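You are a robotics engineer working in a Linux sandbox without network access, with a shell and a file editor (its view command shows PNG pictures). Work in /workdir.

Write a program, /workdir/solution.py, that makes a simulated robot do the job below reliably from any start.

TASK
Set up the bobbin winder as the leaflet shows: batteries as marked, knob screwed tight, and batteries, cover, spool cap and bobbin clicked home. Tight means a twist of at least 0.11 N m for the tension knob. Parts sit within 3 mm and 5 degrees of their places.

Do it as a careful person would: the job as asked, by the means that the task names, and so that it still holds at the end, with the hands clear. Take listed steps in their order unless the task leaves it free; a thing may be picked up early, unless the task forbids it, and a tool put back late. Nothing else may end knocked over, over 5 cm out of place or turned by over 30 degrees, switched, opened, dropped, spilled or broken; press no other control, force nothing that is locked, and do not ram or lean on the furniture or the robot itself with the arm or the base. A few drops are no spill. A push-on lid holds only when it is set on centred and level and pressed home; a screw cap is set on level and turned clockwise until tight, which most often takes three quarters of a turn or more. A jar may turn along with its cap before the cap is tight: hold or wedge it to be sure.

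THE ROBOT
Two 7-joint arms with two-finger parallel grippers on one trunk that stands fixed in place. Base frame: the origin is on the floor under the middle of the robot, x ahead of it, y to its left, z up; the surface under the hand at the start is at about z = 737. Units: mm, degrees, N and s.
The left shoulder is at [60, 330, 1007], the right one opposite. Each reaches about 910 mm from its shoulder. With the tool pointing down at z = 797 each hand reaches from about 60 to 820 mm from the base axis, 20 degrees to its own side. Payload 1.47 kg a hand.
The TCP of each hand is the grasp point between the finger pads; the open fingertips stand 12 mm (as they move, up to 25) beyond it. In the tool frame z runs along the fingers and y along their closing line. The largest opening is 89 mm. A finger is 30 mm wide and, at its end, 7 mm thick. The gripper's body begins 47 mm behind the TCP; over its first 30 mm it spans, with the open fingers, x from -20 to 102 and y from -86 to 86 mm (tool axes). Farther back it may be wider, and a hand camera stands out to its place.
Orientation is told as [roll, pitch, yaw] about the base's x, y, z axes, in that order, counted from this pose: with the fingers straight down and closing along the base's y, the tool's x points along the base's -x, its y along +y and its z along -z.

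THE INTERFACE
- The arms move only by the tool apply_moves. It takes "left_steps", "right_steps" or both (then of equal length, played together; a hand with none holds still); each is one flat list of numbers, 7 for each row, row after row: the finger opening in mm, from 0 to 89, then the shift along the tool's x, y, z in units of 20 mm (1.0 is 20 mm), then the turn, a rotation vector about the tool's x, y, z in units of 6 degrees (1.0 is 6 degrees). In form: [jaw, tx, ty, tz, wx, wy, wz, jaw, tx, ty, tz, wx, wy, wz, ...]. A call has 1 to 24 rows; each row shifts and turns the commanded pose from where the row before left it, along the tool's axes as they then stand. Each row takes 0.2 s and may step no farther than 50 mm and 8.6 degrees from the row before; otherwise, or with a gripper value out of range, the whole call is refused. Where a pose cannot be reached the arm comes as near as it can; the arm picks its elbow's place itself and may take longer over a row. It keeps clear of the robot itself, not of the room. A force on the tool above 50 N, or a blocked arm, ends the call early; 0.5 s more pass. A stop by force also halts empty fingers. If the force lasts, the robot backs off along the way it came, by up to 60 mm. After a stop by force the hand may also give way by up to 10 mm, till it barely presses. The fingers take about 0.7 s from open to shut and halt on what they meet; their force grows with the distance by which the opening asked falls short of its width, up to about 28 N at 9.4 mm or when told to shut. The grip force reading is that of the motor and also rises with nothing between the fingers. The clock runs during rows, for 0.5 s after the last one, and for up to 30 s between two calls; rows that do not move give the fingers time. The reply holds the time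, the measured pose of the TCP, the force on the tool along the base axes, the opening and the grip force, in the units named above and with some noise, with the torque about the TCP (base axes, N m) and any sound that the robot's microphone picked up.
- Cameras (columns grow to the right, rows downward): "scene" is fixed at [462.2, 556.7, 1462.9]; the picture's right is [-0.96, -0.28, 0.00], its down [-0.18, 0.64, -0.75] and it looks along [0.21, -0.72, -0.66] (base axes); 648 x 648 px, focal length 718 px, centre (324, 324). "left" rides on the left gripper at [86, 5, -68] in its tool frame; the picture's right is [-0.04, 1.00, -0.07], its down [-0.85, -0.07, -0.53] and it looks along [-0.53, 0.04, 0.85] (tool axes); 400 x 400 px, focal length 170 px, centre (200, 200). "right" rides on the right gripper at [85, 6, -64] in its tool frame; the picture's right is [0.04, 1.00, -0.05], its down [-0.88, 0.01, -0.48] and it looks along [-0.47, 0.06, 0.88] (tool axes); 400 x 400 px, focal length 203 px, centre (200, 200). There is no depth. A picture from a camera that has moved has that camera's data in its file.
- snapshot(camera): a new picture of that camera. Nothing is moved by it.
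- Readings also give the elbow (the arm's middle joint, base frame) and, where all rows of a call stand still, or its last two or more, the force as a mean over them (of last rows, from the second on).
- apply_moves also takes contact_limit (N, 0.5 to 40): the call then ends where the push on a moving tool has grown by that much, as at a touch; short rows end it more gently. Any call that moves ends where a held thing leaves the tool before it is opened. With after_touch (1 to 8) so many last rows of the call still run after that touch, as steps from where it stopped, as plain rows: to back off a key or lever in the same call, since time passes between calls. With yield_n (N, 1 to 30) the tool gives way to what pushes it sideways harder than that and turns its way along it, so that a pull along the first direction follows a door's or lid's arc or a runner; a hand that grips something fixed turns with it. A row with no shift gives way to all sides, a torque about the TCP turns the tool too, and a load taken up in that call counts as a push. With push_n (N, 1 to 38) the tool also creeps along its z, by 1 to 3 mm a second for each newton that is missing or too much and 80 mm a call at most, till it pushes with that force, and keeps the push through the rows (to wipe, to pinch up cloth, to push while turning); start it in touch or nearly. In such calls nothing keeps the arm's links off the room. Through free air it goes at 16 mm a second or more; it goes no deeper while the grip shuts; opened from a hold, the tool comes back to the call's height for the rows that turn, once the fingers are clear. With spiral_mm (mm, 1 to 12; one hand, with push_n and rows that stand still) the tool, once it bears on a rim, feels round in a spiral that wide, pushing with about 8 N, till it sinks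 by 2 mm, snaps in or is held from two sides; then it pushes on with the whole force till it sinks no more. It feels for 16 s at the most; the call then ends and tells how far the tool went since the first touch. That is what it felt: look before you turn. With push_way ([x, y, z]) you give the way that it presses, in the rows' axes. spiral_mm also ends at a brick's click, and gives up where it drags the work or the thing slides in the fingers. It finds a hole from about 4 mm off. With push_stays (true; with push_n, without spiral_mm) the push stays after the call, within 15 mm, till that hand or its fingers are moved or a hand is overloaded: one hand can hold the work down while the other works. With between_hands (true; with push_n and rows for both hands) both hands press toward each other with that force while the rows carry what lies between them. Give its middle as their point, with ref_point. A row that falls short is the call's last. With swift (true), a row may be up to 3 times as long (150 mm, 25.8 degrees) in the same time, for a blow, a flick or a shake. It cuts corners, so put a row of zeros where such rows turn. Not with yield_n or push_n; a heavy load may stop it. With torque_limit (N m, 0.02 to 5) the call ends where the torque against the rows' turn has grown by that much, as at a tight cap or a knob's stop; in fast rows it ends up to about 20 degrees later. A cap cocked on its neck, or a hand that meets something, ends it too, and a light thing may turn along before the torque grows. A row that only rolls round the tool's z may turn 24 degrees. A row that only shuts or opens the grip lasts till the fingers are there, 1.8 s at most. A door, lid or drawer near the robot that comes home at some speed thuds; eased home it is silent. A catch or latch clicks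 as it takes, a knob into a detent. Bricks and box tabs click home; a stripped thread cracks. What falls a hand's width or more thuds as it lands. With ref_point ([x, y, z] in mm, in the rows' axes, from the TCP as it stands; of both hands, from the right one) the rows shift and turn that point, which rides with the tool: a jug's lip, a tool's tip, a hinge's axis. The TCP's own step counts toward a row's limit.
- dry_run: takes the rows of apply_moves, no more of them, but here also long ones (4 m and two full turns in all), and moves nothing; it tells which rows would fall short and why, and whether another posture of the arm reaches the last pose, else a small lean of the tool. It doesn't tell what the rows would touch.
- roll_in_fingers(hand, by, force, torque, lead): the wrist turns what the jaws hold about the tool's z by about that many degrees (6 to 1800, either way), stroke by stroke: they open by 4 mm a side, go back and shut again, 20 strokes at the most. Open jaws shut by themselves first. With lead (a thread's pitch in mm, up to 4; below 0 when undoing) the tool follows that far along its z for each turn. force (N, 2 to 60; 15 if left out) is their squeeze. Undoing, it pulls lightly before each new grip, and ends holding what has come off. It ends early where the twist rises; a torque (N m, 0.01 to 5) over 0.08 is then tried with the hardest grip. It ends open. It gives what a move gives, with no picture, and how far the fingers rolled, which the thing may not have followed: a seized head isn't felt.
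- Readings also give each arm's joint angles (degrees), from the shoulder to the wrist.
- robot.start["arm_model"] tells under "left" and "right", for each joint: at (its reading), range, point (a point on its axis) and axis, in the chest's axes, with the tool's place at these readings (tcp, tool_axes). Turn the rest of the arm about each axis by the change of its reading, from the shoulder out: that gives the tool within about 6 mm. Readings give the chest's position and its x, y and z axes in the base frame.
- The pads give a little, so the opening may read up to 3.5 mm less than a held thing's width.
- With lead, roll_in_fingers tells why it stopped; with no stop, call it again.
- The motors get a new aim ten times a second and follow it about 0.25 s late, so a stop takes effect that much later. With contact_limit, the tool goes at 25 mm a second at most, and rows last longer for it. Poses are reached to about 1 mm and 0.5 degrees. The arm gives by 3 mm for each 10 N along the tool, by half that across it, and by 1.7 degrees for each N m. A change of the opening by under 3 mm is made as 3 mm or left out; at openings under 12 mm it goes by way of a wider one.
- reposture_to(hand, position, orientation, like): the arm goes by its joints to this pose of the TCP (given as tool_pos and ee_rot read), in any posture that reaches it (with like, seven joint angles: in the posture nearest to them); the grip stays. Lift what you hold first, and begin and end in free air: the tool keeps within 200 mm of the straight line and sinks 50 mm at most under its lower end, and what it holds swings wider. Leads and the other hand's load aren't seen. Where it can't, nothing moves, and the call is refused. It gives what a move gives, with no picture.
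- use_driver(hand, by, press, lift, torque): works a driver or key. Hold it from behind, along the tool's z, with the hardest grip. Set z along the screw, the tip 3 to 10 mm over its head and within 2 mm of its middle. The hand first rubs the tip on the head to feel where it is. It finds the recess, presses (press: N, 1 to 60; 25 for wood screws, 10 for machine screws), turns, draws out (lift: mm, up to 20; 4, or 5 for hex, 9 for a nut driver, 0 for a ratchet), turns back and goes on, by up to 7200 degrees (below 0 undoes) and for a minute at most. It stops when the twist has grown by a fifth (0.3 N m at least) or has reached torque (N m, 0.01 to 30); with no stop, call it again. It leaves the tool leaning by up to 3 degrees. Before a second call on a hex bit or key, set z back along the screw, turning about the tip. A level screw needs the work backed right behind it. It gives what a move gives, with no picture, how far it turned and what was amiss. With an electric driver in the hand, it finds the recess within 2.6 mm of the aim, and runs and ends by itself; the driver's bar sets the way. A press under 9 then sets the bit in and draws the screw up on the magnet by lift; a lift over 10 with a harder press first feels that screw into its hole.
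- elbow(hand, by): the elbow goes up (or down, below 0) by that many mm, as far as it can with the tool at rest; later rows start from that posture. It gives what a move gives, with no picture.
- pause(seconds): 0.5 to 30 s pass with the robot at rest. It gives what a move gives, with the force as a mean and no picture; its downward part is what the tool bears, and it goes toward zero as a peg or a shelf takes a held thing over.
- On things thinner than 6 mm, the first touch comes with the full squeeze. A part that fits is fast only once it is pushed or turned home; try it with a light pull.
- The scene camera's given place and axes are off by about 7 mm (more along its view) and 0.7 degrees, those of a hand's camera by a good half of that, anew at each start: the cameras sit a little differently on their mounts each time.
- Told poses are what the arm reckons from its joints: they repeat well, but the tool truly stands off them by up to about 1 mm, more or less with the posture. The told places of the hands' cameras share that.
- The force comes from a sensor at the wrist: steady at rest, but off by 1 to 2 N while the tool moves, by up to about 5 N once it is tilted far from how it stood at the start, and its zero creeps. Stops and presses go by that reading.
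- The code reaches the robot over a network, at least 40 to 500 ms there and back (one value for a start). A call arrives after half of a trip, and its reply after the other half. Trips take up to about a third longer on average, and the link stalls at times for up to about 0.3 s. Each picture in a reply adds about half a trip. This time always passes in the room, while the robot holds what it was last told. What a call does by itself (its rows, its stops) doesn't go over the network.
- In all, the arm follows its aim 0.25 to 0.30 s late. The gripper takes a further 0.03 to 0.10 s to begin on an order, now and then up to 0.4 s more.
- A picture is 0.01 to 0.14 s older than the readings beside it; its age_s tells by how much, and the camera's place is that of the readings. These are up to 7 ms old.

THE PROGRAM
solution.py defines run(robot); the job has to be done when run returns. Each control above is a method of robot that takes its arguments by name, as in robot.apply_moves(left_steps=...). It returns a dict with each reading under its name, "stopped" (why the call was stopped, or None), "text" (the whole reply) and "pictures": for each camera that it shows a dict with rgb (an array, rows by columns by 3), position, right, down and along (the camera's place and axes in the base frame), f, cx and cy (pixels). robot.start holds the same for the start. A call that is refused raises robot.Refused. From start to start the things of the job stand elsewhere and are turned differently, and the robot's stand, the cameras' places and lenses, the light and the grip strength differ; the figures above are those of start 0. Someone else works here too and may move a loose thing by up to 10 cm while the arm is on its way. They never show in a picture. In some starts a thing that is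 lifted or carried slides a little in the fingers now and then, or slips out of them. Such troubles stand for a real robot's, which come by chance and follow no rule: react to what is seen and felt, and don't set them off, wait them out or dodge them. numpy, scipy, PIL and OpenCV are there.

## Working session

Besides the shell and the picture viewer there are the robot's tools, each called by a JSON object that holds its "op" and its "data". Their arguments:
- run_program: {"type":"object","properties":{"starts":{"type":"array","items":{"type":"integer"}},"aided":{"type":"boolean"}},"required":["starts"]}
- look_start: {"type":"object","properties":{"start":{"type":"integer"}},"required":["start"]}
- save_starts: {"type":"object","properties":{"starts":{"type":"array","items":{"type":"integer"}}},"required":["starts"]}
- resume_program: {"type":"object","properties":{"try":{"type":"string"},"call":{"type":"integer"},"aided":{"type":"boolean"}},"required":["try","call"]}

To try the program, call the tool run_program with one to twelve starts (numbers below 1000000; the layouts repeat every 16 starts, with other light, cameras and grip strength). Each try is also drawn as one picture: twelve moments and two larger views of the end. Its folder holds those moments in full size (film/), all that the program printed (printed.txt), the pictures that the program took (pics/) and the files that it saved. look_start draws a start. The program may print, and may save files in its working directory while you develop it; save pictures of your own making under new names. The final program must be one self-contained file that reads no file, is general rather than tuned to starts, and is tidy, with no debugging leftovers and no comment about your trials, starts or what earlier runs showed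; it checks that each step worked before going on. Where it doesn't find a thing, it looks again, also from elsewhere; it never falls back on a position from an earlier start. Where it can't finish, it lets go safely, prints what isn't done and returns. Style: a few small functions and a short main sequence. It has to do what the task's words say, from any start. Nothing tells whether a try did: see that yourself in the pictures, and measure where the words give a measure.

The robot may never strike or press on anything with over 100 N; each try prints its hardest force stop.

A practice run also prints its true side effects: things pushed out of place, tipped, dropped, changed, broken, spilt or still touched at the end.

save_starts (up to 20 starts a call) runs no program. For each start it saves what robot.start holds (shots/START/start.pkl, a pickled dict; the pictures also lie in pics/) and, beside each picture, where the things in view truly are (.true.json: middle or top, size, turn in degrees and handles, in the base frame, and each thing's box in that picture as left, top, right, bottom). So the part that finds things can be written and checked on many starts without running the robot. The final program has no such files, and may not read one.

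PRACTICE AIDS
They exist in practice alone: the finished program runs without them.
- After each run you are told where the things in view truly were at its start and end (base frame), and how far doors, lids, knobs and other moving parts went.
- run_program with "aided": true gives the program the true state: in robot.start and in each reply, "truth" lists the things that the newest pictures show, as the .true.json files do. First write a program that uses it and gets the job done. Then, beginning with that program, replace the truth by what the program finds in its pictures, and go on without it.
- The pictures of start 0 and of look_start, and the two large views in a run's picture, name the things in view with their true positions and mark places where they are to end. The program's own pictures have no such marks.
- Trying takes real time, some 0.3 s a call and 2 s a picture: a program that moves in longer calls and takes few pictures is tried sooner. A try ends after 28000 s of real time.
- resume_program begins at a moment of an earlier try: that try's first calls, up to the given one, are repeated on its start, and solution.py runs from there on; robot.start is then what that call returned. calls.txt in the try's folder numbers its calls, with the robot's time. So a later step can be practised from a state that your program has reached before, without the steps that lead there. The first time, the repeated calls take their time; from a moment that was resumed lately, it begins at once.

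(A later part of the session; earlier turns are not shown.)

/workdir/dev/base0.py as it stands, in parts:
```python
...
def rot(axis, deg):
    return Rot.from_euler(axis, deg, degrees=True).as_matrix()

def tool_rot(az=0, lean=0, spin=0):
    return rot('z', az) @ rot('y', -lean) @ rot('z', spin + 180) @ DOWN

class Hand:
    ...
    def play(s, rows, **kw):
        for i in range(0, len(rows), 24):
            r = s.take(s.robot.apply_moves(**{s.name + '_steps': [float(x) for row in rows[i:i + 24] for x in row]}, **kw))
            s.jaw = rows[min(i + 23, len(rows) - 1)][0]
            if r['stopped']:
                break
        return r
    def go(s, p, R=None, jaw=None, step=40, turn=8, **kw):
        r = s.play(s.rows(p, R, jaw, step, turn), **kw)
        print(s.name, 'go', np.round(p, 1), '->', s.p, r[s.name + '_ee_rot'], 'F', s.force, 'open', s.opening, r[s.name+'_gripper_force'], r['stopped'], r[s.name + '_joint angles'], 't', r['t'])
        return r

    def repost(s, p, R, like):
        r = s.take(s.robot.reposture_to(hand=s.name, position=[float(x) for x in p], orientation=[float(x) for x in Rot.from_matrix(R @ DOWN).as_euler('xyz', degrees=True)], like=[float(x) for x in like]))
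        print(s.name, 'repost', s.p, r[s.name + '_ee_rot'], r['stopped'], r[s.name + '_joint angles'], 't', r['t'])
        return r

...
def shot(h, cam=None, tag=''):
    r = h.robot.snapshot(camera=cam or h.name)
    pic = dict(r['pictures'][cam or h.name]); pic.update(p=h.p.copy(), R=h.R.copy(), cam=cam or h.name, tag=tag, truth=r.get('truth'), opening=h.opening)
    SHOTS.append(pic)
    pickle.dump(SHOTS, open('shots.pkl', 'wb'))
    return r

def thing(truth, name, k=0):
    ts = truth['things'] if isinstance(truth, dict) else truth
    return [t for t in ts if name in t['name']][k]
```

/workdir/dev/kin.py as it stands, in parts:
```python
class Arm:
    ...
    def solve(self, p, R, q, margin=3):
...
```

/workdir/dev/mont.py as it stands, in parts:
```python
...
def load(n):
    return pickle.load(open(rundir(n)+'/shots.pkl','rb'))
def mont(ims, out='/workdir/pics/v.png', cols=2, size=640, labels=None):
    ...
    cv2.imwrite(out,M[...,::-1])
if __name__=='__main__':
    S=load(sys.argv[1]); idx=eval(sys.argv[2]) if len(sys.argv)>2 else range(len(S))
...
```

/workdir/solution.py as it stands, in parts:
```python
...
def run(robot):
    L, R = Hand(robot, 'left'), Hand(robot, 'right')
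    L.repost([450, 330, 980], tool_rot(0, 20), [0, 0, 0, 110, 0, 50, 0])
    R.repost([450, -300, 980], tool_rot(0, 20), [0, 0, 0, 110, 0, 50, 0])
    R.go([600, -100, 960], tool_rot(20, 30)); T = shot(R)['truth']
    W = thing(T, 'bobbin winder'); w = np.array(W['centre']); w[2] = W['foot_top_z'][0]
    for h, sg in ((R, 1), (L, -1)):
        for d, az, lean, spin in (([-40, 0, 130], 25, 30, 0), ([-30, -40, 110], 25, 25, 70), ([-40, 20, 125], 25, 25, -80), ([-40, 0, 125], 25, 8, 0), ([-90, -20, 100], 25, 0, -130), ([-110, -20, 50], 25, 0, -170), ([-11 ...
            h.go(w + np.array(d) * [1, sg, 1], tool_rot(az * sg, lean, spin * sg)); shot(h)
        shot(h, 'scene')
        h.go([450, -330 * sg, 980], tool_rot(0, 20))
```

View /workdir/pics/v.png

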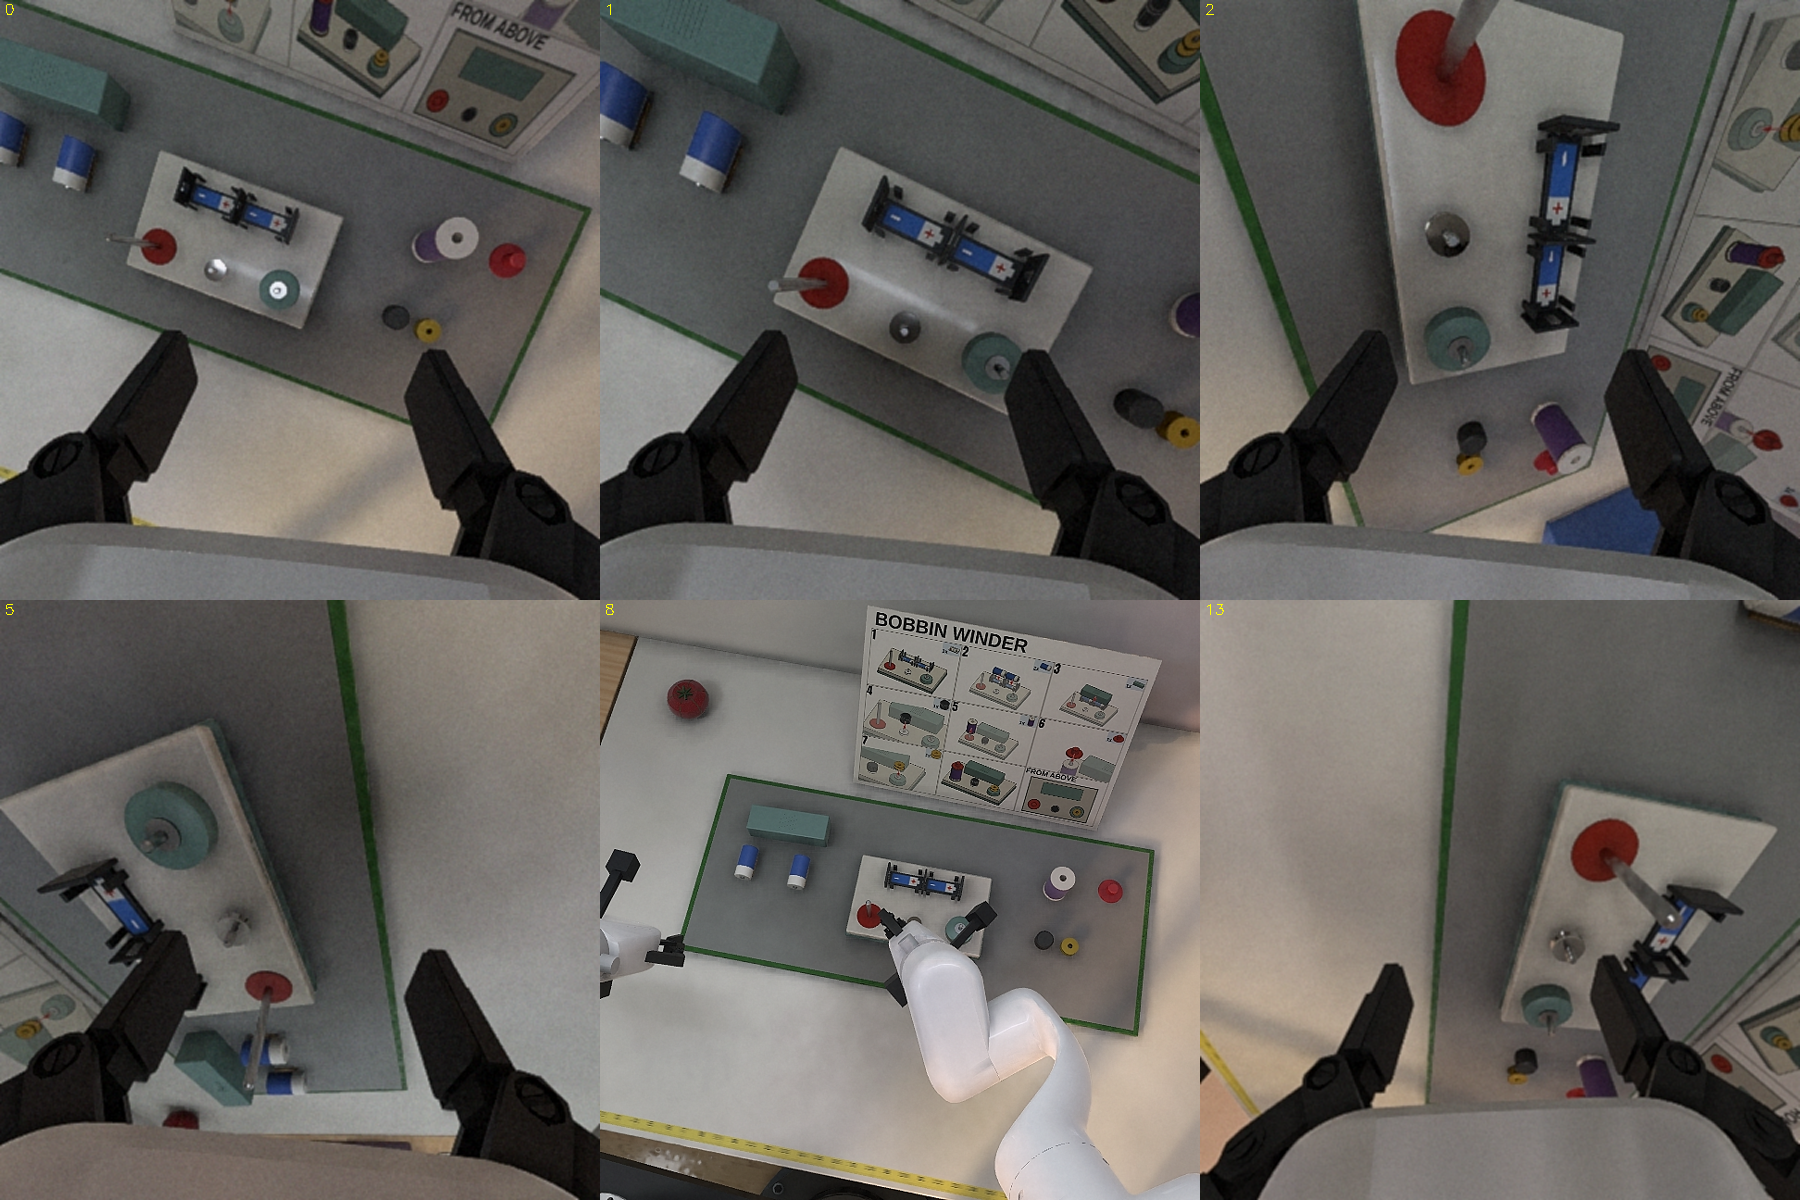

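```bash
cd /workdir; cat > dev/vis0.py <<'EOF'
import sys; sys.path.insert(0,'/workdir/dev')
from mont import *
from base0 import rot, thing, Rot
def proj(s,P,cal=np.zeros(6)):
    A=np.array([s['right'],s['down'],s['along']])
    C=np.array(s['position'])+A.T@cal[:3]
    A=Rot.from_rotvec(cal[3:6],degrees=True).as_matrix()@A
    Q=(np.asarray(P)-C)@A.T
    return Q[...,:2]/Q[...,2:]*s['f']+[s['cx']-.5,s['cy']-.5]
def rect(s,o,ex,ey,w,h,res,cal=np.zeros(6)):
    u,v=np.meshgrid(np.arange(-w/2,w/2,res),np.arange(-h/2,h/2,res))
    uv=proj(s,o+u[...,None]*ex+v[...,None]*ey,cal).astype(np.float32)
    return cv2.remap(s['rgb'],uv[...,0],uv[...,1],cv2.INTER_CUBIC)
def grid(im,w,h,res,step=10):
    for x in range(-int(w/2//step)*step,int(w/2),step):
        for y in range(-int(h/2//step)*step,int(h/2),step):
            cv2.circle(im,(int(round((x+w/2)/res)),int(round((y+h/2)/res))),2 if x%50==0 and y%50==0 else 1,(255,255,0),-1)
    return im
EOF
cat > dev/t.py <<'EOF'
from vis0 import *
S=load('3:0'); W=thing(S[0]['truth'],'bobbin winder'); Rw=rot('z',W['yaw']+90)
o=np.array([*W['centre'][:2],746+18])
mont([grid(rect(S[i],o,-Rw[:,1],-Rw[:,0],220,150,.25),220,150,.25) for i in (1,4,9,12)],size=880)
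EOF
python3 dev/t.py
```

```text
(no output)
```

View /workdir/pics/v.png

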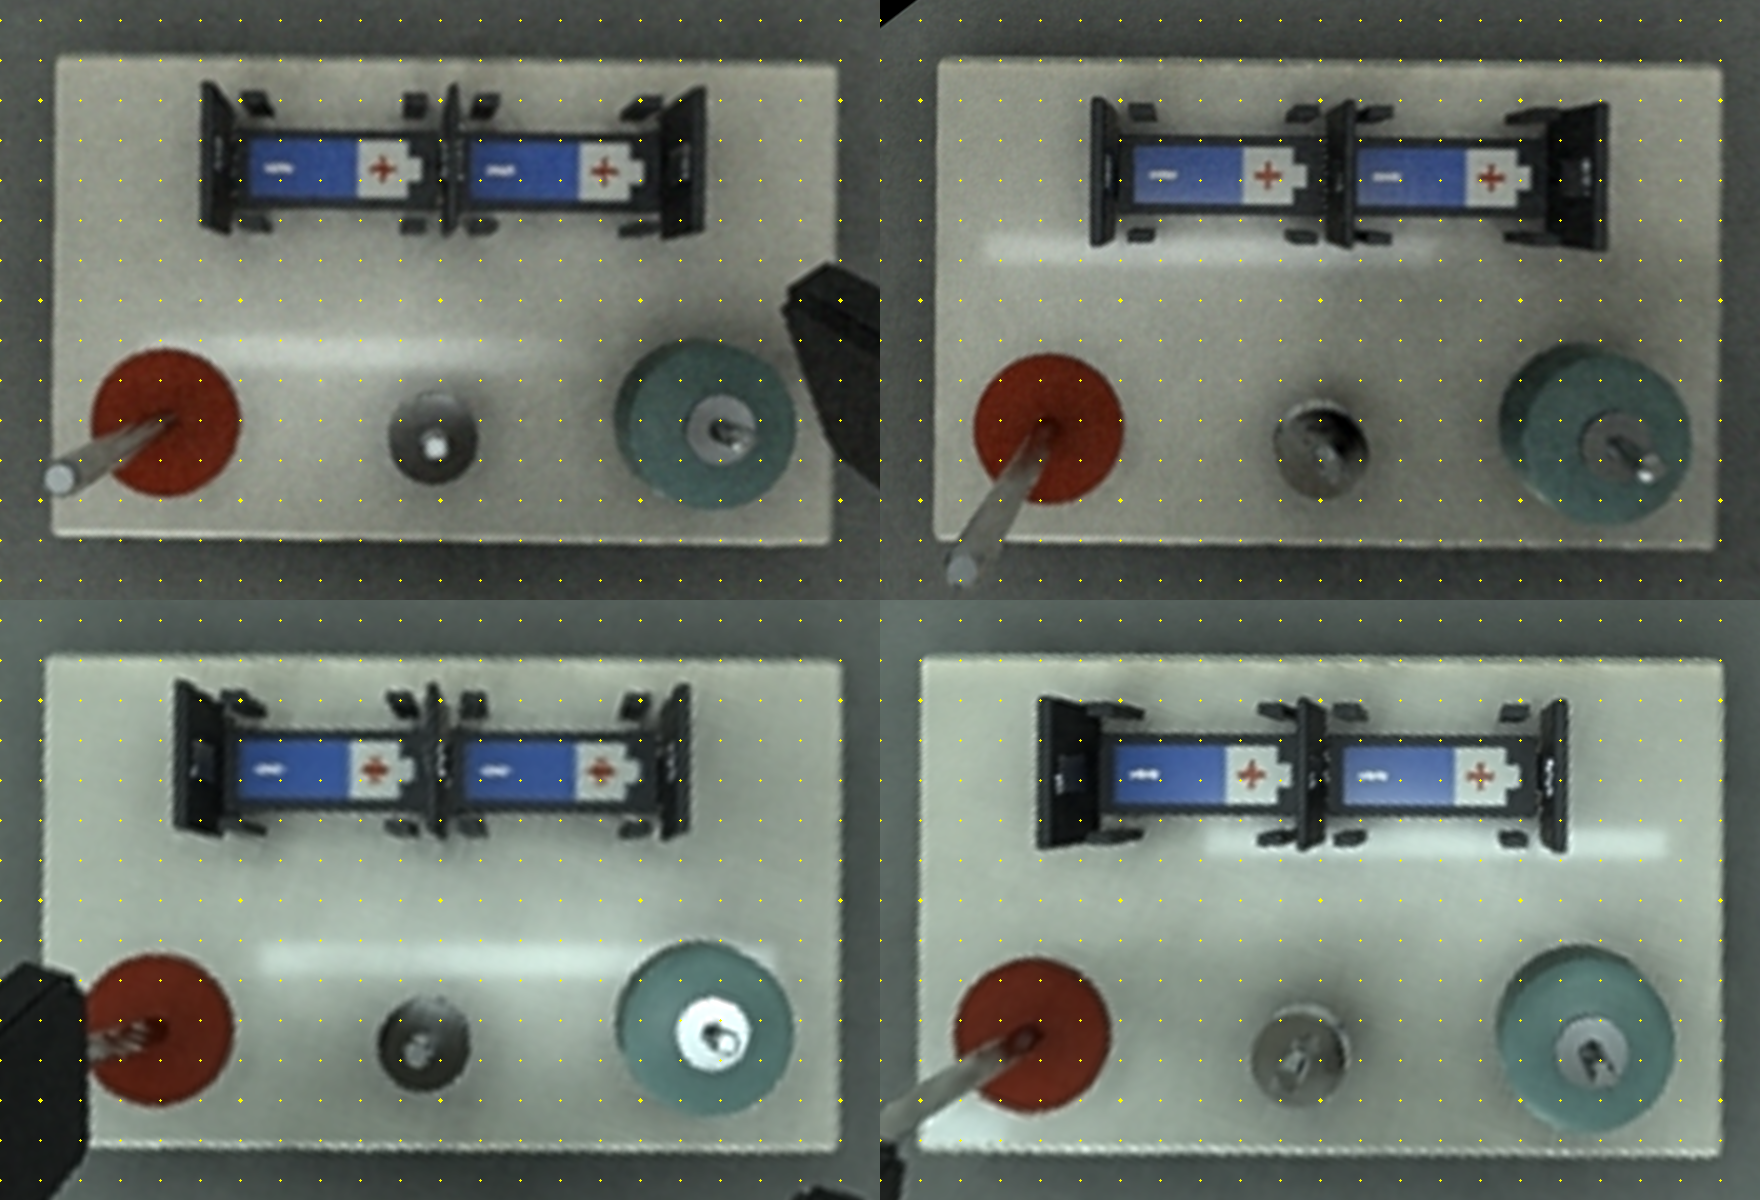

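```bash
cd /workdir; cat > dev/geo.py <<'EOF'
from vis0 import *
from scipy.optimize import least_squares
from scipy import ndimage as ndi
TONES={'white':(.33,.34,.33),'black':(-.33,-.34,-.33),'red':(1,-1,0),'blue':(-.6,-.4,1),'teal':(-1,.6,.3),'gold':(.7,.3,-1),'purple':(.4,-1,.6)}
def cyl(r,z0,z1,x=0,y=0,r1=None,n=32):
    a=np.linspace(0,2*np.pi,n,endpoint=False); r1=r if r1 is None else r1
    return np.vstack([np.c_[x+q*np.cos(a),y+q*np.sin(a),np.full(n,z)] for q,z in((r,z0),(r1,z1))])
def box(dx,dy,z0,z1,x=0,y=0):
    return np.array([[x+i*dx/2,y+j*dy/2,z] for i in(-1,1) for j in(-1,1) for z in(z0,z1)],float)
def gripmask(s):
    m=np.zeros(s['rgb'].shape[:2],np.uint8)
    h=s['opening']/2
    for sg in(-1,1):
        for b in (box(34,14,-35,16,0,sg*(h+4)),box(36,44,-75,-25,0,sg*(h+15))):
            uv=proj(s,b@s['R'].T+s['p']); cv2.fillConvexPoly(m,cv2.convexHull(uv.astype(np.int32)),1)
    uv=proj(s,box(76,120,-70,-47)@s['R'].T+s['p']); cv2.fillConvexPoly(m,cv2.convexHull(uv.astype(np.int32)),1)
    return cv2.dilate(m,np.ones((13,13)))
def outline(uv,gap=3):
    h=cv2.convexHull(uv.astype(np.float32),returnPoints=False)[:,0]
    h=np.r_[h,h[0]]
    L=np.r_[0,np.cumsum(np.linalg.norm(np.diff(uv[h],axis=0),axis=1))]
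    t=np.arange(gap/2,L[-1],gap); k=np.searchsorted(L,t)-1
    w=(t-L[k])/(L[k+1]-L[k])
    M=np.zeros((len(t),len(uv))); M[np.arange(len(t)),h[k]]=1-w; M[np.arange(len(t)),h[k+1]]=w
    d=uv[h[k+1]]-uv[h[k]]; n=np.c_[d[:,1],-d[:,0]]/np.linalg.norm(d,axis=1)[:,None]
    return M,n
def edges(s,uv,n,tone,reach):
    key='t_'+tone
    if key not in s: s[key]=cv2.GaussianBlur(s['rgb'].astype(np.float32)@np.array(TONES[tone],np.float32),(0,0),.7)
    if 'mask' not in s: s['mask']=gripmask(s)
    t=np.arange(-reach-1,reach+1.01,.25)
    P=uv[:,None]+n[:,None]*t[None,:,None]
    v=ndi.map_coordinates(s[key],[P[...,1],P[...,0]],order=1,mode='nearest')
    g=-ndi.gaussian_filter1d(v,2.5,axis=1,order=1)[:,4:-4]*4; t=t[4:-4]
    k=np.argmax(g*np.exp(-.5*(t/(1.2*reach))**2),1); st=g[np.arange(len(k)),k]
    for _ in range(3):
        kk=np.clip(k[:,None]+[-1,0,1],0,len(t)-1); k=kk[np.arange(len(k)),np.take_along_axis(g,kk,1).argmax(1)]
    ok=(ndi.map_coordinates(s['mask'],[uv[:,1],uv[:,0]],order=0,cval=1)==0)&(k>0)&(k<len(t)-1)&(uv.min(1)>4)&(uv.max(1)<395)
    if ok.any(): ok&=st>max(1.5,.4*np.percentile(st[ok],75))
    return uv+n*t[k][:,None],ok
G0=dict(L=197,W=123,zt=18,L2=199,W2=125,zb=9,px=-32,py=70,pr=19,ph=19,sx=-30,sy=-64,sr=20,sr1=19,sh=30,bx=31,bw=15,bl=27,by1=35.5,by2=-20,bz=21)
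def winder(g):
    return [(np.vstack([box(g['W'],g['L'],g['zb'],g['zt']),box(g['W2'],g['L2'],g['zb'],g['zt']-1.5)]),'white'),(cyl(g['pr'],g['zt'],g['ph'],g['px'],g['py']),'red'),(cyl(g['sr'],g['zt'],g['sh'],g['sx'],g['sy'],g['sr1']),'teal'),
      (box(g['bw'],g['bl'],g['bz'],g['bz'],g['bx'],g['by1']),'blue'),(box(g['bw'],g['bl'],g['bz'],g['bz'],g['bx'],g['by2']),'blue')]
def calib(run,G,free=False,idx=None,verbose=True):
    S=[s for i,s in enumerate(load(run)) if s['cam']!='scene' and (idx is None or i in idx)]
    W=thing(S[0]['truth'],'bobbin winder')
    keys=list(G)
    x=np.r_[W['centre'][:2],W['foot_top_z'][0],W['yaw']+90,W['size'][0]/200,np.zeros(12),np.zeros(3),[G[k] for k in keys]]; x0=x.copy()
    sig=np.r_[50,50,.1 if free else 50,50,.0002 if free else 1,[3,3,3,.5,.5,.5]*2,1,1,1,[3 if free else 1e-4]*len(keys)]
    def world(x,s):
        return [((V*x[4])@rot('z',x[3]).T+x[:3]+(x[17:20]/2*(1 if s['cam']=='left' else -1)),t) for V,t in winder(dict(zip(keys,x[20:])))]
    cal=lambda x,s:x[5:11] if s['cam']=='left' else x[11:17]
    for reach in(9,6,4,2.5,2.5):
        C=[]
        for s in S:
            c=[]
            for V,t in world(x,s):
                if ((V-s['position'])@s['along']).min()<20: c.append(None); continue
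                uv=proj(s,V,cal(x,s)); M,n=outline(uv); e,ok=edges(s,M@uv,n,t,reach); c.append((M[ok],n[ok],e[ok]))
            C.append(c)
        def res(x,split=False):
            r=[np.concatenate([((c[0]@proj(s,V,cal(x,s))-c[2])*c[1]).sum(1) for (V,t),c in zip(world(x,s),cs) if c]) for s,cs in zip(S,C)]
            return r if split else np.concatenate(r)
        for it in range(3):
            r=res(x); J=np.array([(res(x+d*1e-3)-r)/1e-3 if sg>1e-4 else r*0 for d,sg in zip(np.eye(len(x)),sig)]).T
            w=1/(1+(r/(reach/5))**2)/4
            x=x-np.linalg.solve(J.T@(J*w[:,None])+np.diag(sig**-2.),J.T@(w*r)+(x-x0)/sig**2)
    if verbose:
        print(run,'true',x0[:5],'d',np.round(x[:5]-x0[:5],3),'calL',np.round(x[5:11],2),'calR',np.round(x[11:17],2),'L-R',np.round(x[17:20],2))
        print('  res',[round(float(np.median(np.abs(r))),2) for r in res(x,True)])
        if free: print('  ',{k:round(float(v),2) for k,v in zip(keys,x[20:])})
    return x
if __name__=='__main__':
    for r in('3:0','3:14'):
        np.save(f'/workdir/dev/cal{r}.npy',calib(r,G0,True))
EOF
cd dev; time python3 geo.py
```

```text
3:0 true [688.    -86.    746.     -9.      0.995] d [ 0.58  -0.061  0.024 -0.383 -0.   ] calL [-2.04 -0.85  1.83 -0.09 -0.    0.05] calR [ 0.5  -1.03 -1.81  0.1   0.13  0.27] L-R [0.31 1.21 0.4 ]
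  res [0.01, 0.24, 0.24, 0.24, 0.25, 0.25, 0.23, 0.24, 0.02, 0.11, 0.23, 0.25, 0.25, 0.21, 0.25]
   {'L': 193.16, 'W': 118.11, 'zt': 22.32, 'L2': 195.88, 'W2': 120.99, 'zb': 11.29, 'px': -31.15, 'py': 68.88, 'pr': 18.22, 'ph': 24.12, 'sx': -29.2, 'sy': -62.94, 'sr': 20.15, 'sr1': 19.6, 'sh': 34.03, 'bx': 31.79, 'bw': 13.98, 'bl': 26.2, 'by1': 34.75, 'by2': -19.27, 'bz': 26.52}
3:14 true [643.     7.   743.     3.     1.08] d [ 0.593  0.981  0.022  0.341 -0.   ] calL [ -1.23  -3.41 -10.65   0.19  -0.13  -0.02] calR [ 4.79  3.05  3.63  0.02 -0.24  0.23] L-R [ 0.64  1.76 -0.85]
  res [0.25, 0.01, 0.24, 0.25, 0.24, 0.25, 0.25, 0.24, 0.24, 0.25, 0.01, 0.25, 0.25, 0.25, 0.01]
   {'L': 193.6, 'W': 118.14, 'zt': 22.18, 'L2': 195.88, 'W2': 121.3, 'zb': 11.35, 'px': -31.28, 'py': 68.8, 'pr': 18.11, 'ph': 24.33, 'sx': -29.27, 'sy': -62.86, 'sr': 20.04, 'sr1': 19.65, 'sh': 33.79, 'bx': 31.66, 'bw': 14.01, 'bl': 26.17, 'by1': 34.73, 'by2': -19.29, 'bz': 26.64}
real	0m5.413s
user	0m8.482s
sys	0m0.092s
```

```bash
cd /workdir; cat dev/base0.py dev/kin.py > solution.py; cat >> solution.py <<'EOF'
def cam_at(h, target, az, elev, dist):
    """tool pose so that the camera looks at target from azimuth az, elevation elev"""
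    R = tool_rot(az, elev - 58)
    d = np.array([np.cos(np.radians(az)) * np.cos(np.radians(elev)), np.sin(np.radians(az)) * np.cos(np.radians(elev)), np.sin(np.radians(elev))])
    return target + d * dist - R @ [86, 5, -68], R
def run(robot):
    import builtins
    log = open('log.txt', 'w'); globals()['print'] = lambda *a: builtins.print(*a, file=log, flush=True)
    L, R = Hand(robot, 'left'), Hand(robot, 'right')
    L.repost([450, 330, 980], tool_rot(0, 20), [0, 0, 0, 110, 0, 50, 0])
    R.repost([450, -300, 980], tool_rot(0, 20), [0, 0, 0, 110, 0, 50, 0])
    R.go([600, -100, 960], tool_rot(20, 30)); T = shot(R)['truth']
    W = thing(T, 'bobbin winder'); w = np.array(W['centre']); w[2] = W['foot_top_z'][0]
    for h, sg in ((R, 1), (L, -1)):
        for d, az, lean, spin in (([-40, 0, 130], 25, 30, 0), ([-30, -40, 110], 25, 25, 70), ([-40, 20, 125], 25, 25, -80), ([-10, 0, 75], 0, 30, 0), ([-10, -20, 75], 0, 0, 0), ([-10, 0, 125], 0, 0, 0), ([-90, -20, 115], 25, 0, -130), ([-110, -20, 40], 25, 0, -165), ([-100, -20, 50], 40, 15, -175), ([-110, -20, 150], 25, 20, -60)):
            h.go(w + np.array(d) * [1, sg, 1], tool_rot(az * sg, lean, spin * sg)); shot(h)
        h.go([450, -330 * sg, 980], tool_rot(0, 20))
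    for j in (60, 40, 25, 12, 0):
        R.play([[j, 0, 0, 0, 0, 0, 0]]); shot(R, tag=str(j)); print(R.opening)
    for j in (0, 25, 45, 89):
        R.go([530, -150, 790], tool_rot(0, 0), jaw=j)
        R.go([530, -150, 740], contact_limit=3, step=3)
        print(R.r['text'][:300])
    R.go([530, -150, 850])
EOF
```

```text
(no output)
```

{"op": "run_program", "data": {"starts": [9], "aided": true}}

```text
start 9: the program ran to its end; ended at 86 s after 65 calls; force stops 0; side effects: none; picture: runs/004_start9/film.png
truly, at the start (base frame, mm): large thread spool middle [738.0, -248.0, 772.0], turned -141.0 degrees; battery middle [658.0, 154.0, 757.0], turned 177.0 degrees; battery middle [659.0, 239.0, 757.0], turned 180.0 degrees; battery cover middle [754.0, 191.0, 762.0], turned 33.0 degrees; tension knob middle [642.0, -225.0, 753.0], turned -17.0 degrees; spool cap middle [711.0, -334.0, 753.0], turned 106.0 degrees; large bobbin middle [637.0, -318.0, 750.0], turned 114.0 degrees; bobbin winder middle [637.0, -44.0, 791.0], turned -90.0 degrees; green-edged project board middle [657.0, -44.0, 741.0], turned -90.0 degrees
truly, at the end (base frame, mm): large thread spool middle [738.0, -248.0, 772.0], turned -141.0 degrees; battery middle [658.0, 154.0, 757.0], turned 177.0 degrees; battery middle [659.0, 239.0, 757.0], turned 180.0 degrees; battery cover middle [754.0, 191.0, 762.0], turned 33.0 degrees; tension knob middle [642.0, -225.0, 753.0], turned -17.0 degrees; spool cap middle [711.0, -334.0, 753.0], turned 106.0 degrees; large bobbin middle [637.0, -318.0, 750.0], turned 114.0 degrees; bobbin winder middle [637.0, -44.0, 791.0], turned -90.0 degrees; green-edged project board middle [657.0, -44.0, 741.0], turned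 -90.0 degrees; bobbin winder leaflet middle [942.0, -5.0, 868.0], turned -94.0 degrees
```

```bash
cd /workdir; grep -A60 "^[0-9.]*$" runs/004*/log.txt | grep -v "^left_\|^right_" | cut -c1-220; python3 dev/mont.py 4 "[4,5,8,9,14,18]" 3 600
```

```text
60.0
39.9
24.7
12.2
0.0
right go [ 530 -150  790] -> [ 530.9 -150.9  789.3] [0.6, -0.1, 179.8] F [0.1 0.1 0.1] open 0.0 22.8 None [8.2, 22.4, 13.1, 120.2, -8.8, 38.6, 27.4] t 70.1
right go [ 530 -150  740] -> [ 530.6 -149.9  768.5] [0.5, 0.0, 179.8] F [-0.3  0.2  0.5] open 0.0 22.5 stopped in row 9 (right hand): the force on the tool changed by as much as was asked; the commanded pose now lies on 
t: 72.5
right go [ 530 -150  790] -> [ 529.5 -150.8  790.2] [-0.2, 0.2, 179.8] F [0.2 0.3 0.1] open 24.7 0.1 None [7.6, 21.9, 13.5, 121.1, -7.9, 37.6, 26.6] t 73.9
right go [ 530 -150  740] -> [ 529.5 -151.   769.3] [-0.2, 0.1, 179.8] F [-0.2 -0.3  0.4] open 24.7 0.1 stopped in row 9 (right hand): the force on the tool changed by as much as was asked; the commanded pose now lies on
t: 76.3
right go [ 530 -150  790] -> [ 530.2 -149.1  789.7] [-0.2, 0.2, -179.7] F [ 0.2 -0.1  0.3] open 44.8 0.1 None [7.8, 22.1, 13.4, 120.8, -8.0, 37.7, 26.3] t 77.7
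right go [ 530 -150  740] -> [ 530.5 -150.3  767.8] [-0.1, 0.0, -179.7] F [0.  0.  0.8] open 44.8 0.0 stopped in row 10 (right hand): the force on the tool changed by as much as was asked; the commanded pose now lies on 
t: 80.2
right go [ 530 -150  790] -> [ 529.3 -149.8  790.2] [-0.1, -0.1, 179.8] F [ 0.   0.  -0.1] open 88.9 0.2 None [8.0, 22.1, 13.2, 120.7, -7.8, 38.1, 26.7] t 81.6
right go [ 530 -150  740] -> [ 529.8 -149.8  756.4] [0.0, -0.1, 179.8] F [0.3 0.2 0.4] open 88.9 0.4 stopped in row 13 (right hand): the force on the tool changed by as much as was asked; the commanded pose now lies on t
t: 84.7
right go [ 530 -150  850] -> [ 529.6 -150.5  850.5] [-0.1, 0.0, 179.9] F [0.2 0.3 0.1] open 88.9 0.2 None [7.2, 15.1, 14.3, 118.9, -4.9, 46.6, 24.5] t 86.0
```

View /workdir/pics/v.png

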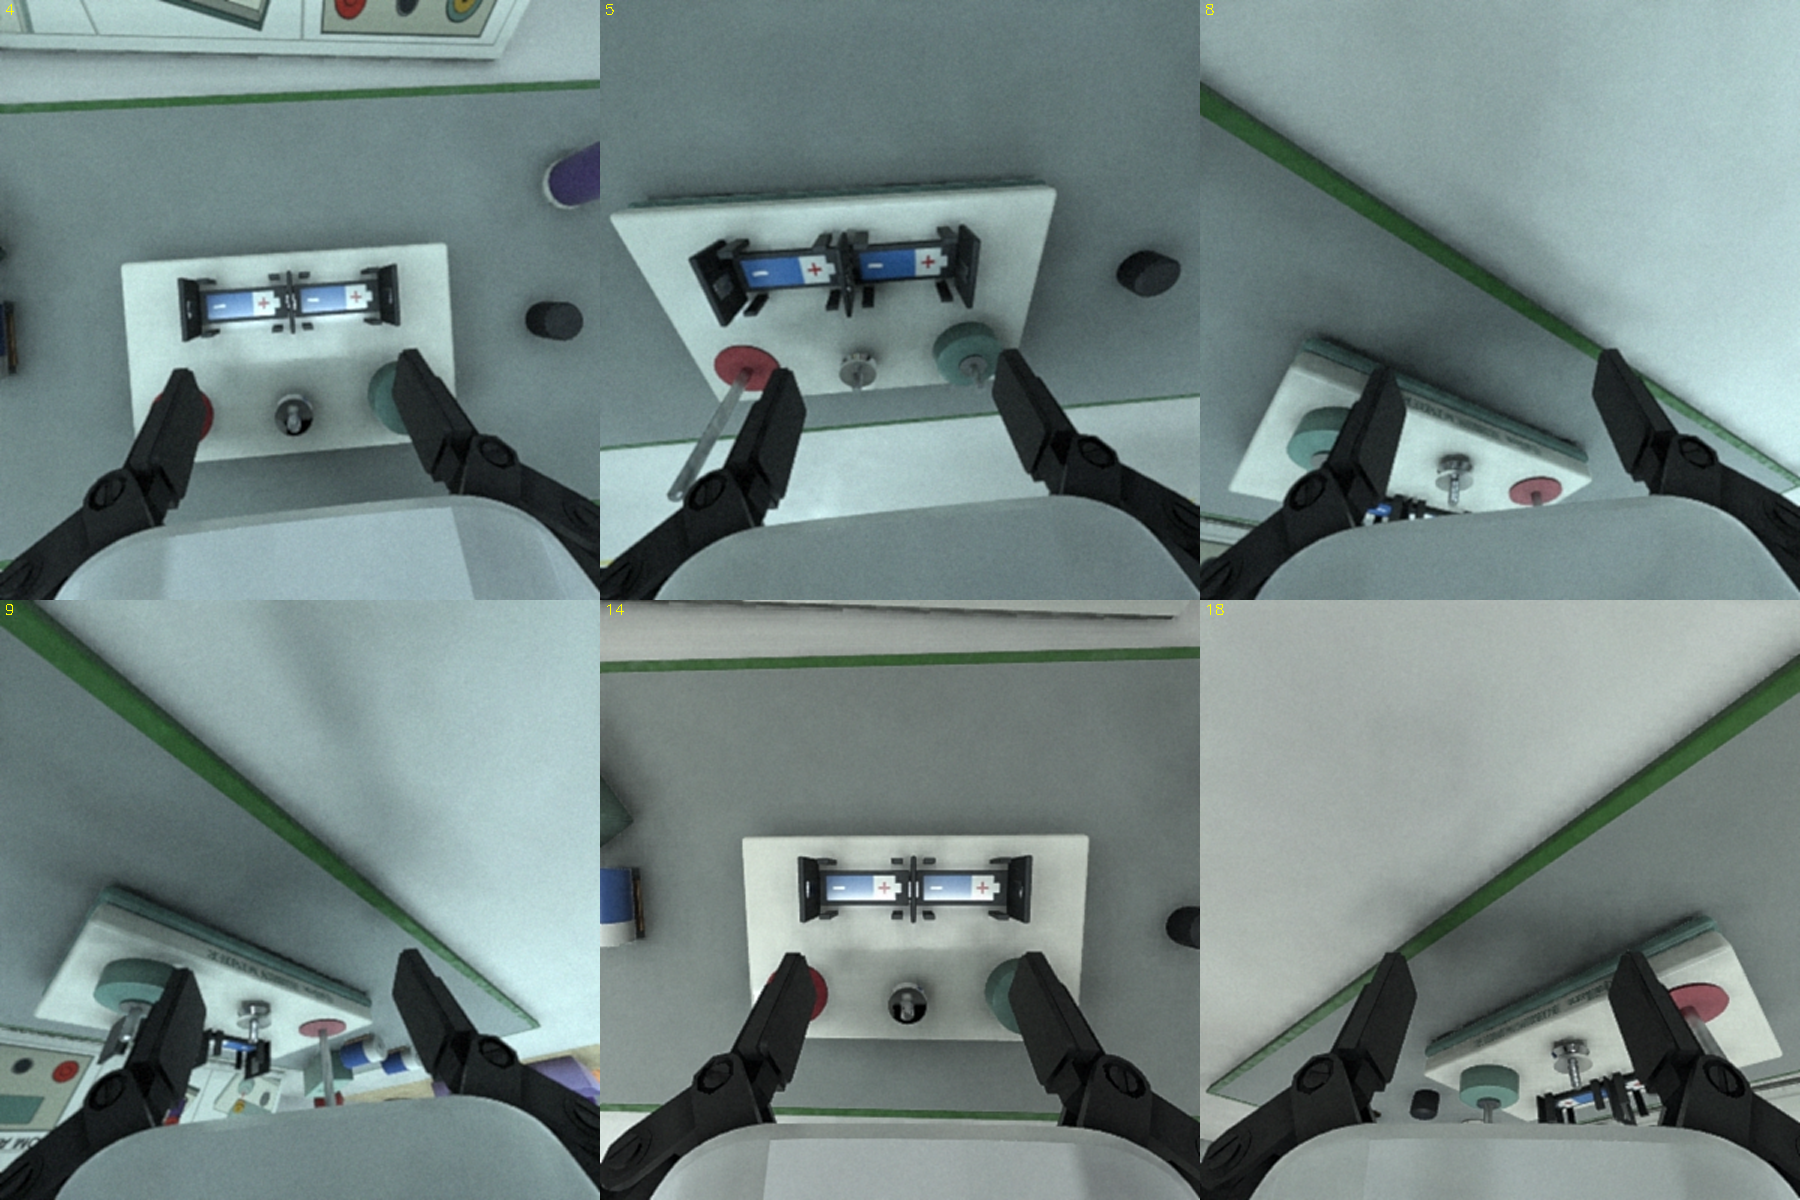

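```bash
cd /workdir/dev; python3 - <<'EOF'
s=open('geo.py').read()
s=s.replace("    return uv+n*t[k][:,None],ok","""    kk=np.clip(k[:,None]+[-1,0,1],0,len(t)-1); a,b,c=np.take_along_axis(g,kk,1).T
    return uv+n*(t[k]+.25*np.clip(.5*(a-c)/(a-2*b+c-1e-6),-.5,.5))[:,None],ok""")
s=s.replace("[3,3,3,.5,.5,.5]","[3,3,6,.5,.5,.5]")
s=s.replace("G0=dict(L=197,W=123,zt=18,L2=199,W2=125,zb=9,px=-32,py=70,pr=19,ph=19,sx=-30,sy=-64,sr=20,sr1=19,sh=30,bx=31,bw=15,bl=27,by1=35.5,by2=-20,bz=21)",
"G0={'L': 193.4, 'W': 118.1, 'zt': 22.25, 'L2': 195.9, 'W2': 121.1, 'zb': 11.3, 'px': -31.2, 'py': 68.85, 'pr': 18.15, 'ph': 24.2, 'sx': -29.25, 'sy': -62.9, 'sr': 20.1, 'sr1': 19.6, 'sh': 33.9, 'bx': 31.7, 'bw': 14.0, 'bl': 26.2, 'by1': 34.75, 'by2': -19.3, 'bz': 26.6}")
open('geo.py','w').write(s)
EOF
cat > t.py <<'EOF'
from geo import *
for r in('3:0','3:14','4:9'):
    np.save(f'/workdir/dev/cal{r}.npy',calib(r,G0,True))
EOF
python3 t.py
cat > t.py <<'EOF'
from geo import *
ims=[];lab=[]
def rr(run,i,o,ex,ey,w,h,res):
    S=load(run); x=np.load(f'cal{run}.npy'); s=S[i]; l=s['cam']=='left'
    Rw=rot('z',x[3])*x[4]; O=x[:3]+x[17:20]/2*(1 if l else -1)
    ims.append(grid(rect(s,O+Rw@o,Rw@ex,Rw@ey,w,h,res,x[5:11] if l else x[11:17]),w,h,res,5)); lab.append(f'{run} {i} {o}')
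for run,i in(('4:9',8),('4:9',9),('4:9',18),('4:9',19)):
    rr(run,i,[-34,0,40],[0,-1,0],[0,0,1],50,50,.125)
for run,i in(('3:0',6),('3:0',14),('3:14',6),('3:14',14)):
    rr(run,i,[-35,2,40],[1,0,0],[0,0,1],50,50,.125)
for run,i in(('3:0',6),('3:0',14),('3:14',13),('3:14',14)):
    rr(run,i,[-30,-62.9,40],[1,0,0],[0,0,1],50,50,.125)
for run,i in(('3:0',6),('3:0',5),('3:14',6),('3:14',5)):
    rr(run,i,[-30,68.85,80],[1,0,0],[0,0,1],50,50,.125)
mont(ims,cols=4,size=400,labels=lab)
EOF
python3 t.py
```

```text
3:0 true [688.    -86.    746.     -9.      0.995] d [ 0.4   -0.055  0.003 -0.394 -0.   ] calL [-1.98 -0.61  1.67 -0.09  0.01  0.05] calR [ 0.45 -0.77 -1.93  0.08  0.12  0.25] L-R [0.31 1.33 0.44]
  res [0.12, 0.15, 0.16, 0.16, 0.19, 0.25, 0.2, 0.14, 0.12, 0.13, 0.13, 0.22, 0.18, 0.12, 0.15]
   {'L': 192.51, 'W': 117.27, 'zt': 22.86, 'L2': 195.53, 'W2': 120.79, 'zb': 11.7, 'px': -31.11, 'py': 68.76, 'pr': 18.18, 'ph': 24.61, 'sx': -29.16, 'sy': -62.84, 'sr': 20.11, 'sr1': 19.54, 'sh': 34.61, 'bx': 31.74, 'bw': 13.95, 'bl': 26.15, 'by1': 34.71, 'by2': -19.24, 'bz': 26.99}
3:14 true [643.     7.   743.     3.     1.08] d [ 0.426  1.011  0.003  0.339 -0.   ] calL [ -1.13  -3.1  -10.98   0.18  -0.11  -0.02] calR [ 4.72  3.26  3.54  0.01 -0.25  0.22] L-R [ 0.56  1.9  -0.57]
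  res [0.15, 0.12, 0.21, 0.16, 0.12, 0.21, 0.17, 0.12, 0.15, 0.23, 0.11, 0.16, 0.28, 0.15, 0.13]
   {'L': 192.88, 'W': 117.52, 'zt': 22.71, 'L2': 195.64, 'W2': 121.14, 'zb': 11.78, 'px': -31.25, 'py': 68.69, 'pr': 18.08, 'ph': 24.83, 'sx': -29.24, 'sy': -62.78, 'sr': 20.05, 'sr1': 19.61, 'sh': 34.29, 'bx': 31.63, 'bw': 14.0, 'bl': 26.13, 'by1': 34.7, 'by2': -19.25, 'bz': 27.08}
4:9 true [637.   -44.   744.     0.     1.02] d [-0.312  0.067  0.016 -0.562  0.   ] calL [-1.19 -1.9  -3.08  0.14  0.24  0.04] calR [ 0.51  2.83 -6.17  0.15  0.1   0.2 ] L-R [ 0.32 -1.99  0.12]
  res [0.11, 0.12, 0.13, 0.15, 0.16, 0.19, 0.23, 0.41, 0.29, 0.42, 0.16, 0.12, 0.15, 0.12, 0.15, 0.17, 0.15, 0.25, 0.36, 0.3, 0.13, 0.15, 0.17, 0.16, 0.16, 0.17]
   {'L': 193.53, 'W': 119.11, 'zt': 23.17, 'L2': 195.86, 'W2': 121.25, 'zb': 21.59, 'px': -31.24, 'py': 68.82, 'pr': 17.98, 'ph': 25.42, 'sx': -29.25, 'sy': -62.93, 'sr': 19.97, 'sr1': 19.43, 'sh': 34.98, 'bx': 31.49, 'bw': 13.95, 'bl': 26.1, 'by1': 34.76, 'by2': -19.28, 'bz': 27.71}
```

View /workdir/pics/v.png

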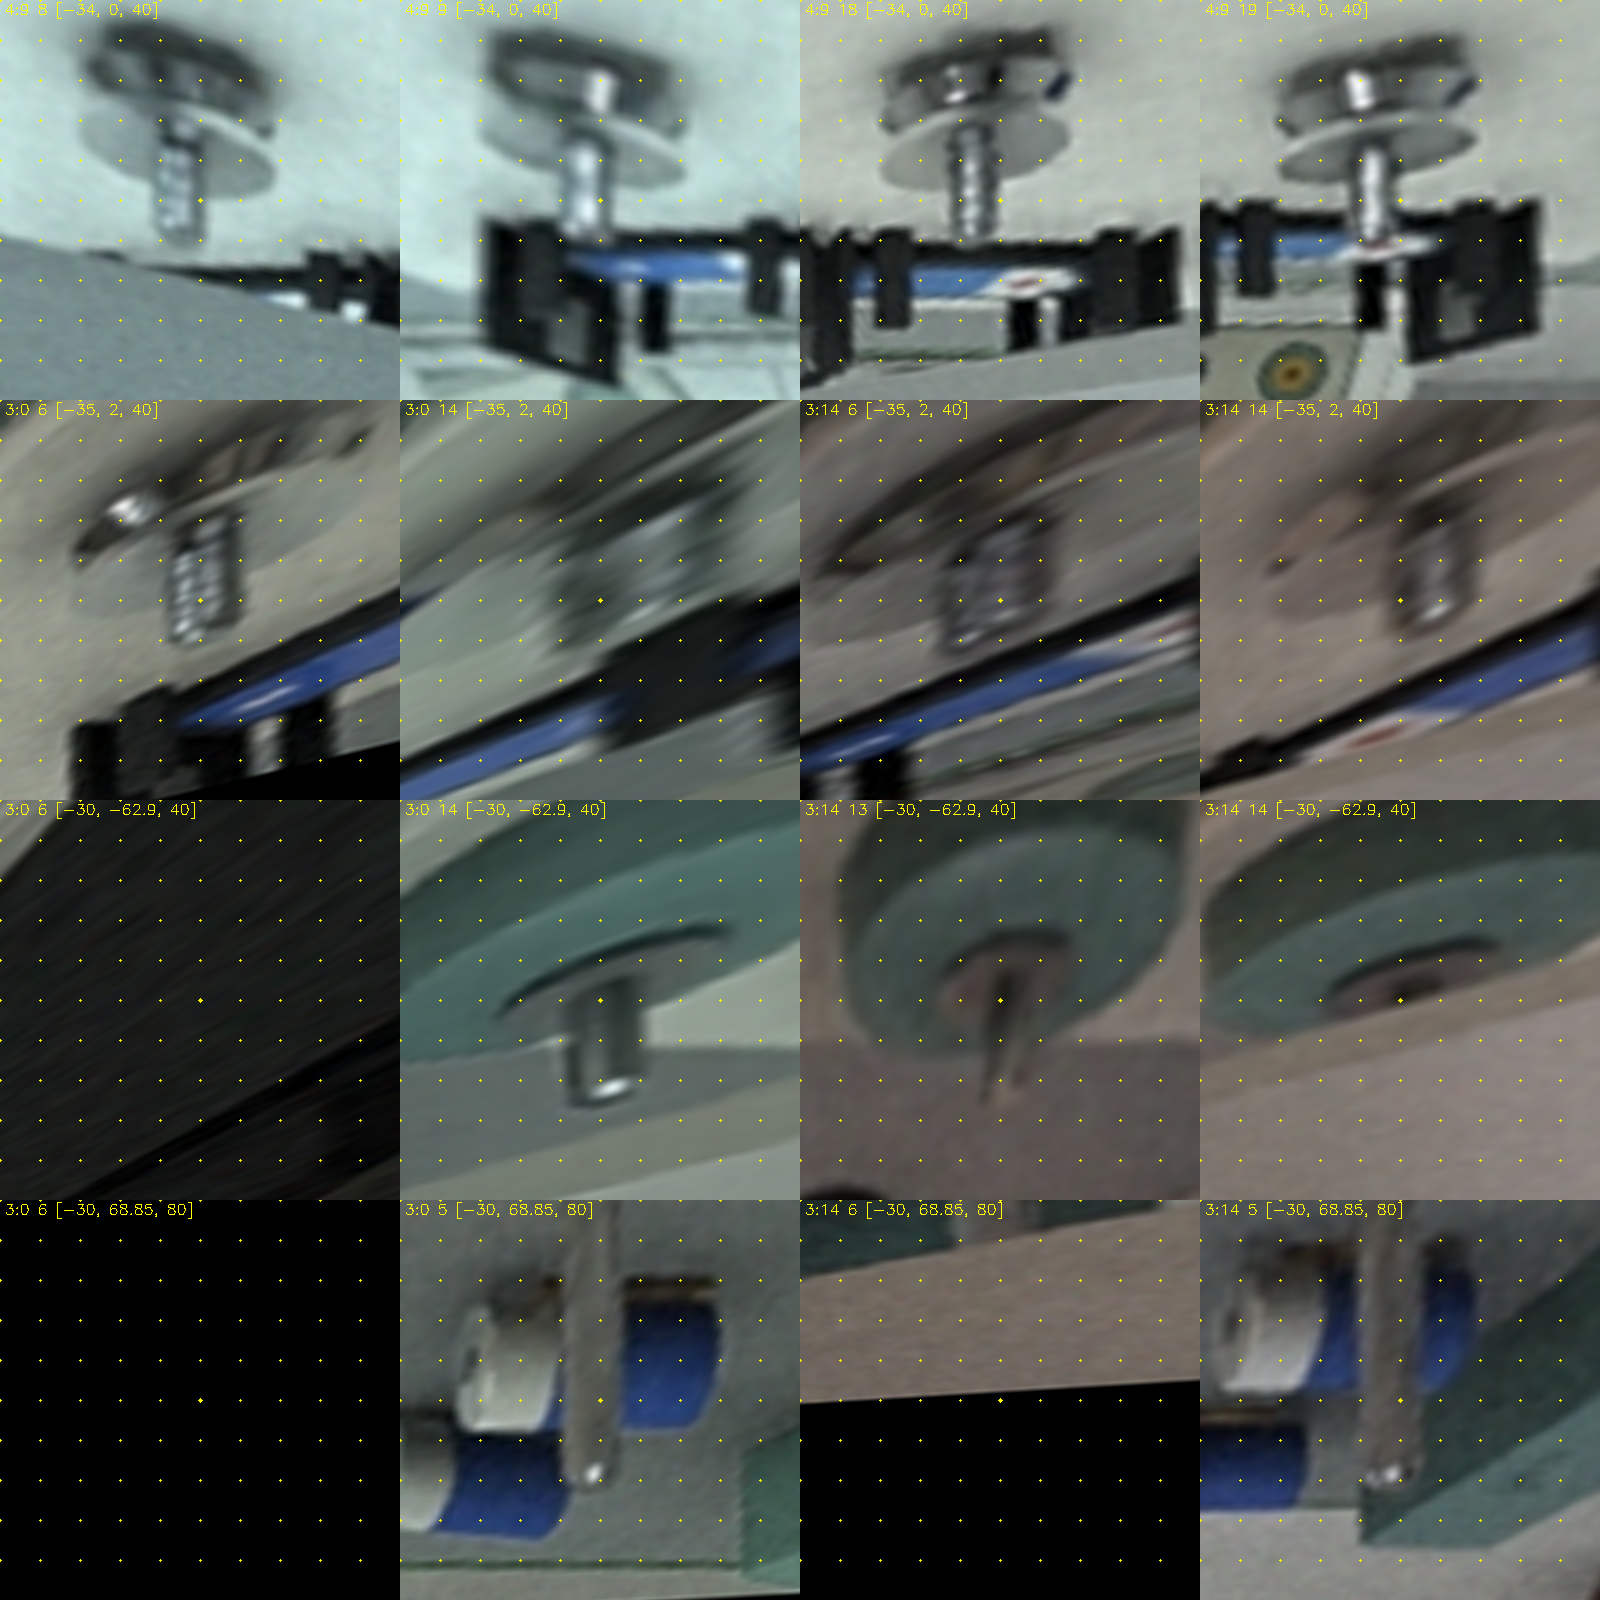

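```bash
cd /workdir/dev; python3 - <<'EOF'
s=open('t.py').read()
s=s[:s.index("for run,i in")]
open('rr.py','w').write(s)
EOF
cat > t.py <<'EOF'
from rr import *
for run,i in(('4:9',4),('4:9',14),('3:0',1),('3:0',9)):
    rr(run,i,[-35,3,33.5],[0,-1,0],[-1,0,0],30,30,.075)
for run,i in(('4:9',4),('4:9',14),('3:0',1),('3:0',9)):
    rr(run,i,[31.6,27,45],[0,-1,0],[-1,0,0],70,70,.175)
for run,i in(('4:9',5),('4:9',15),('4:9',6),('4:9',16)):
    rr(run,i,[47,27,40],[0,-1,0],[0,0,-1],70,70,.175)
mont(ims,cols=4,size=400,labels=lab)
EOF
python3 t.py
```

```text
(no output)
```

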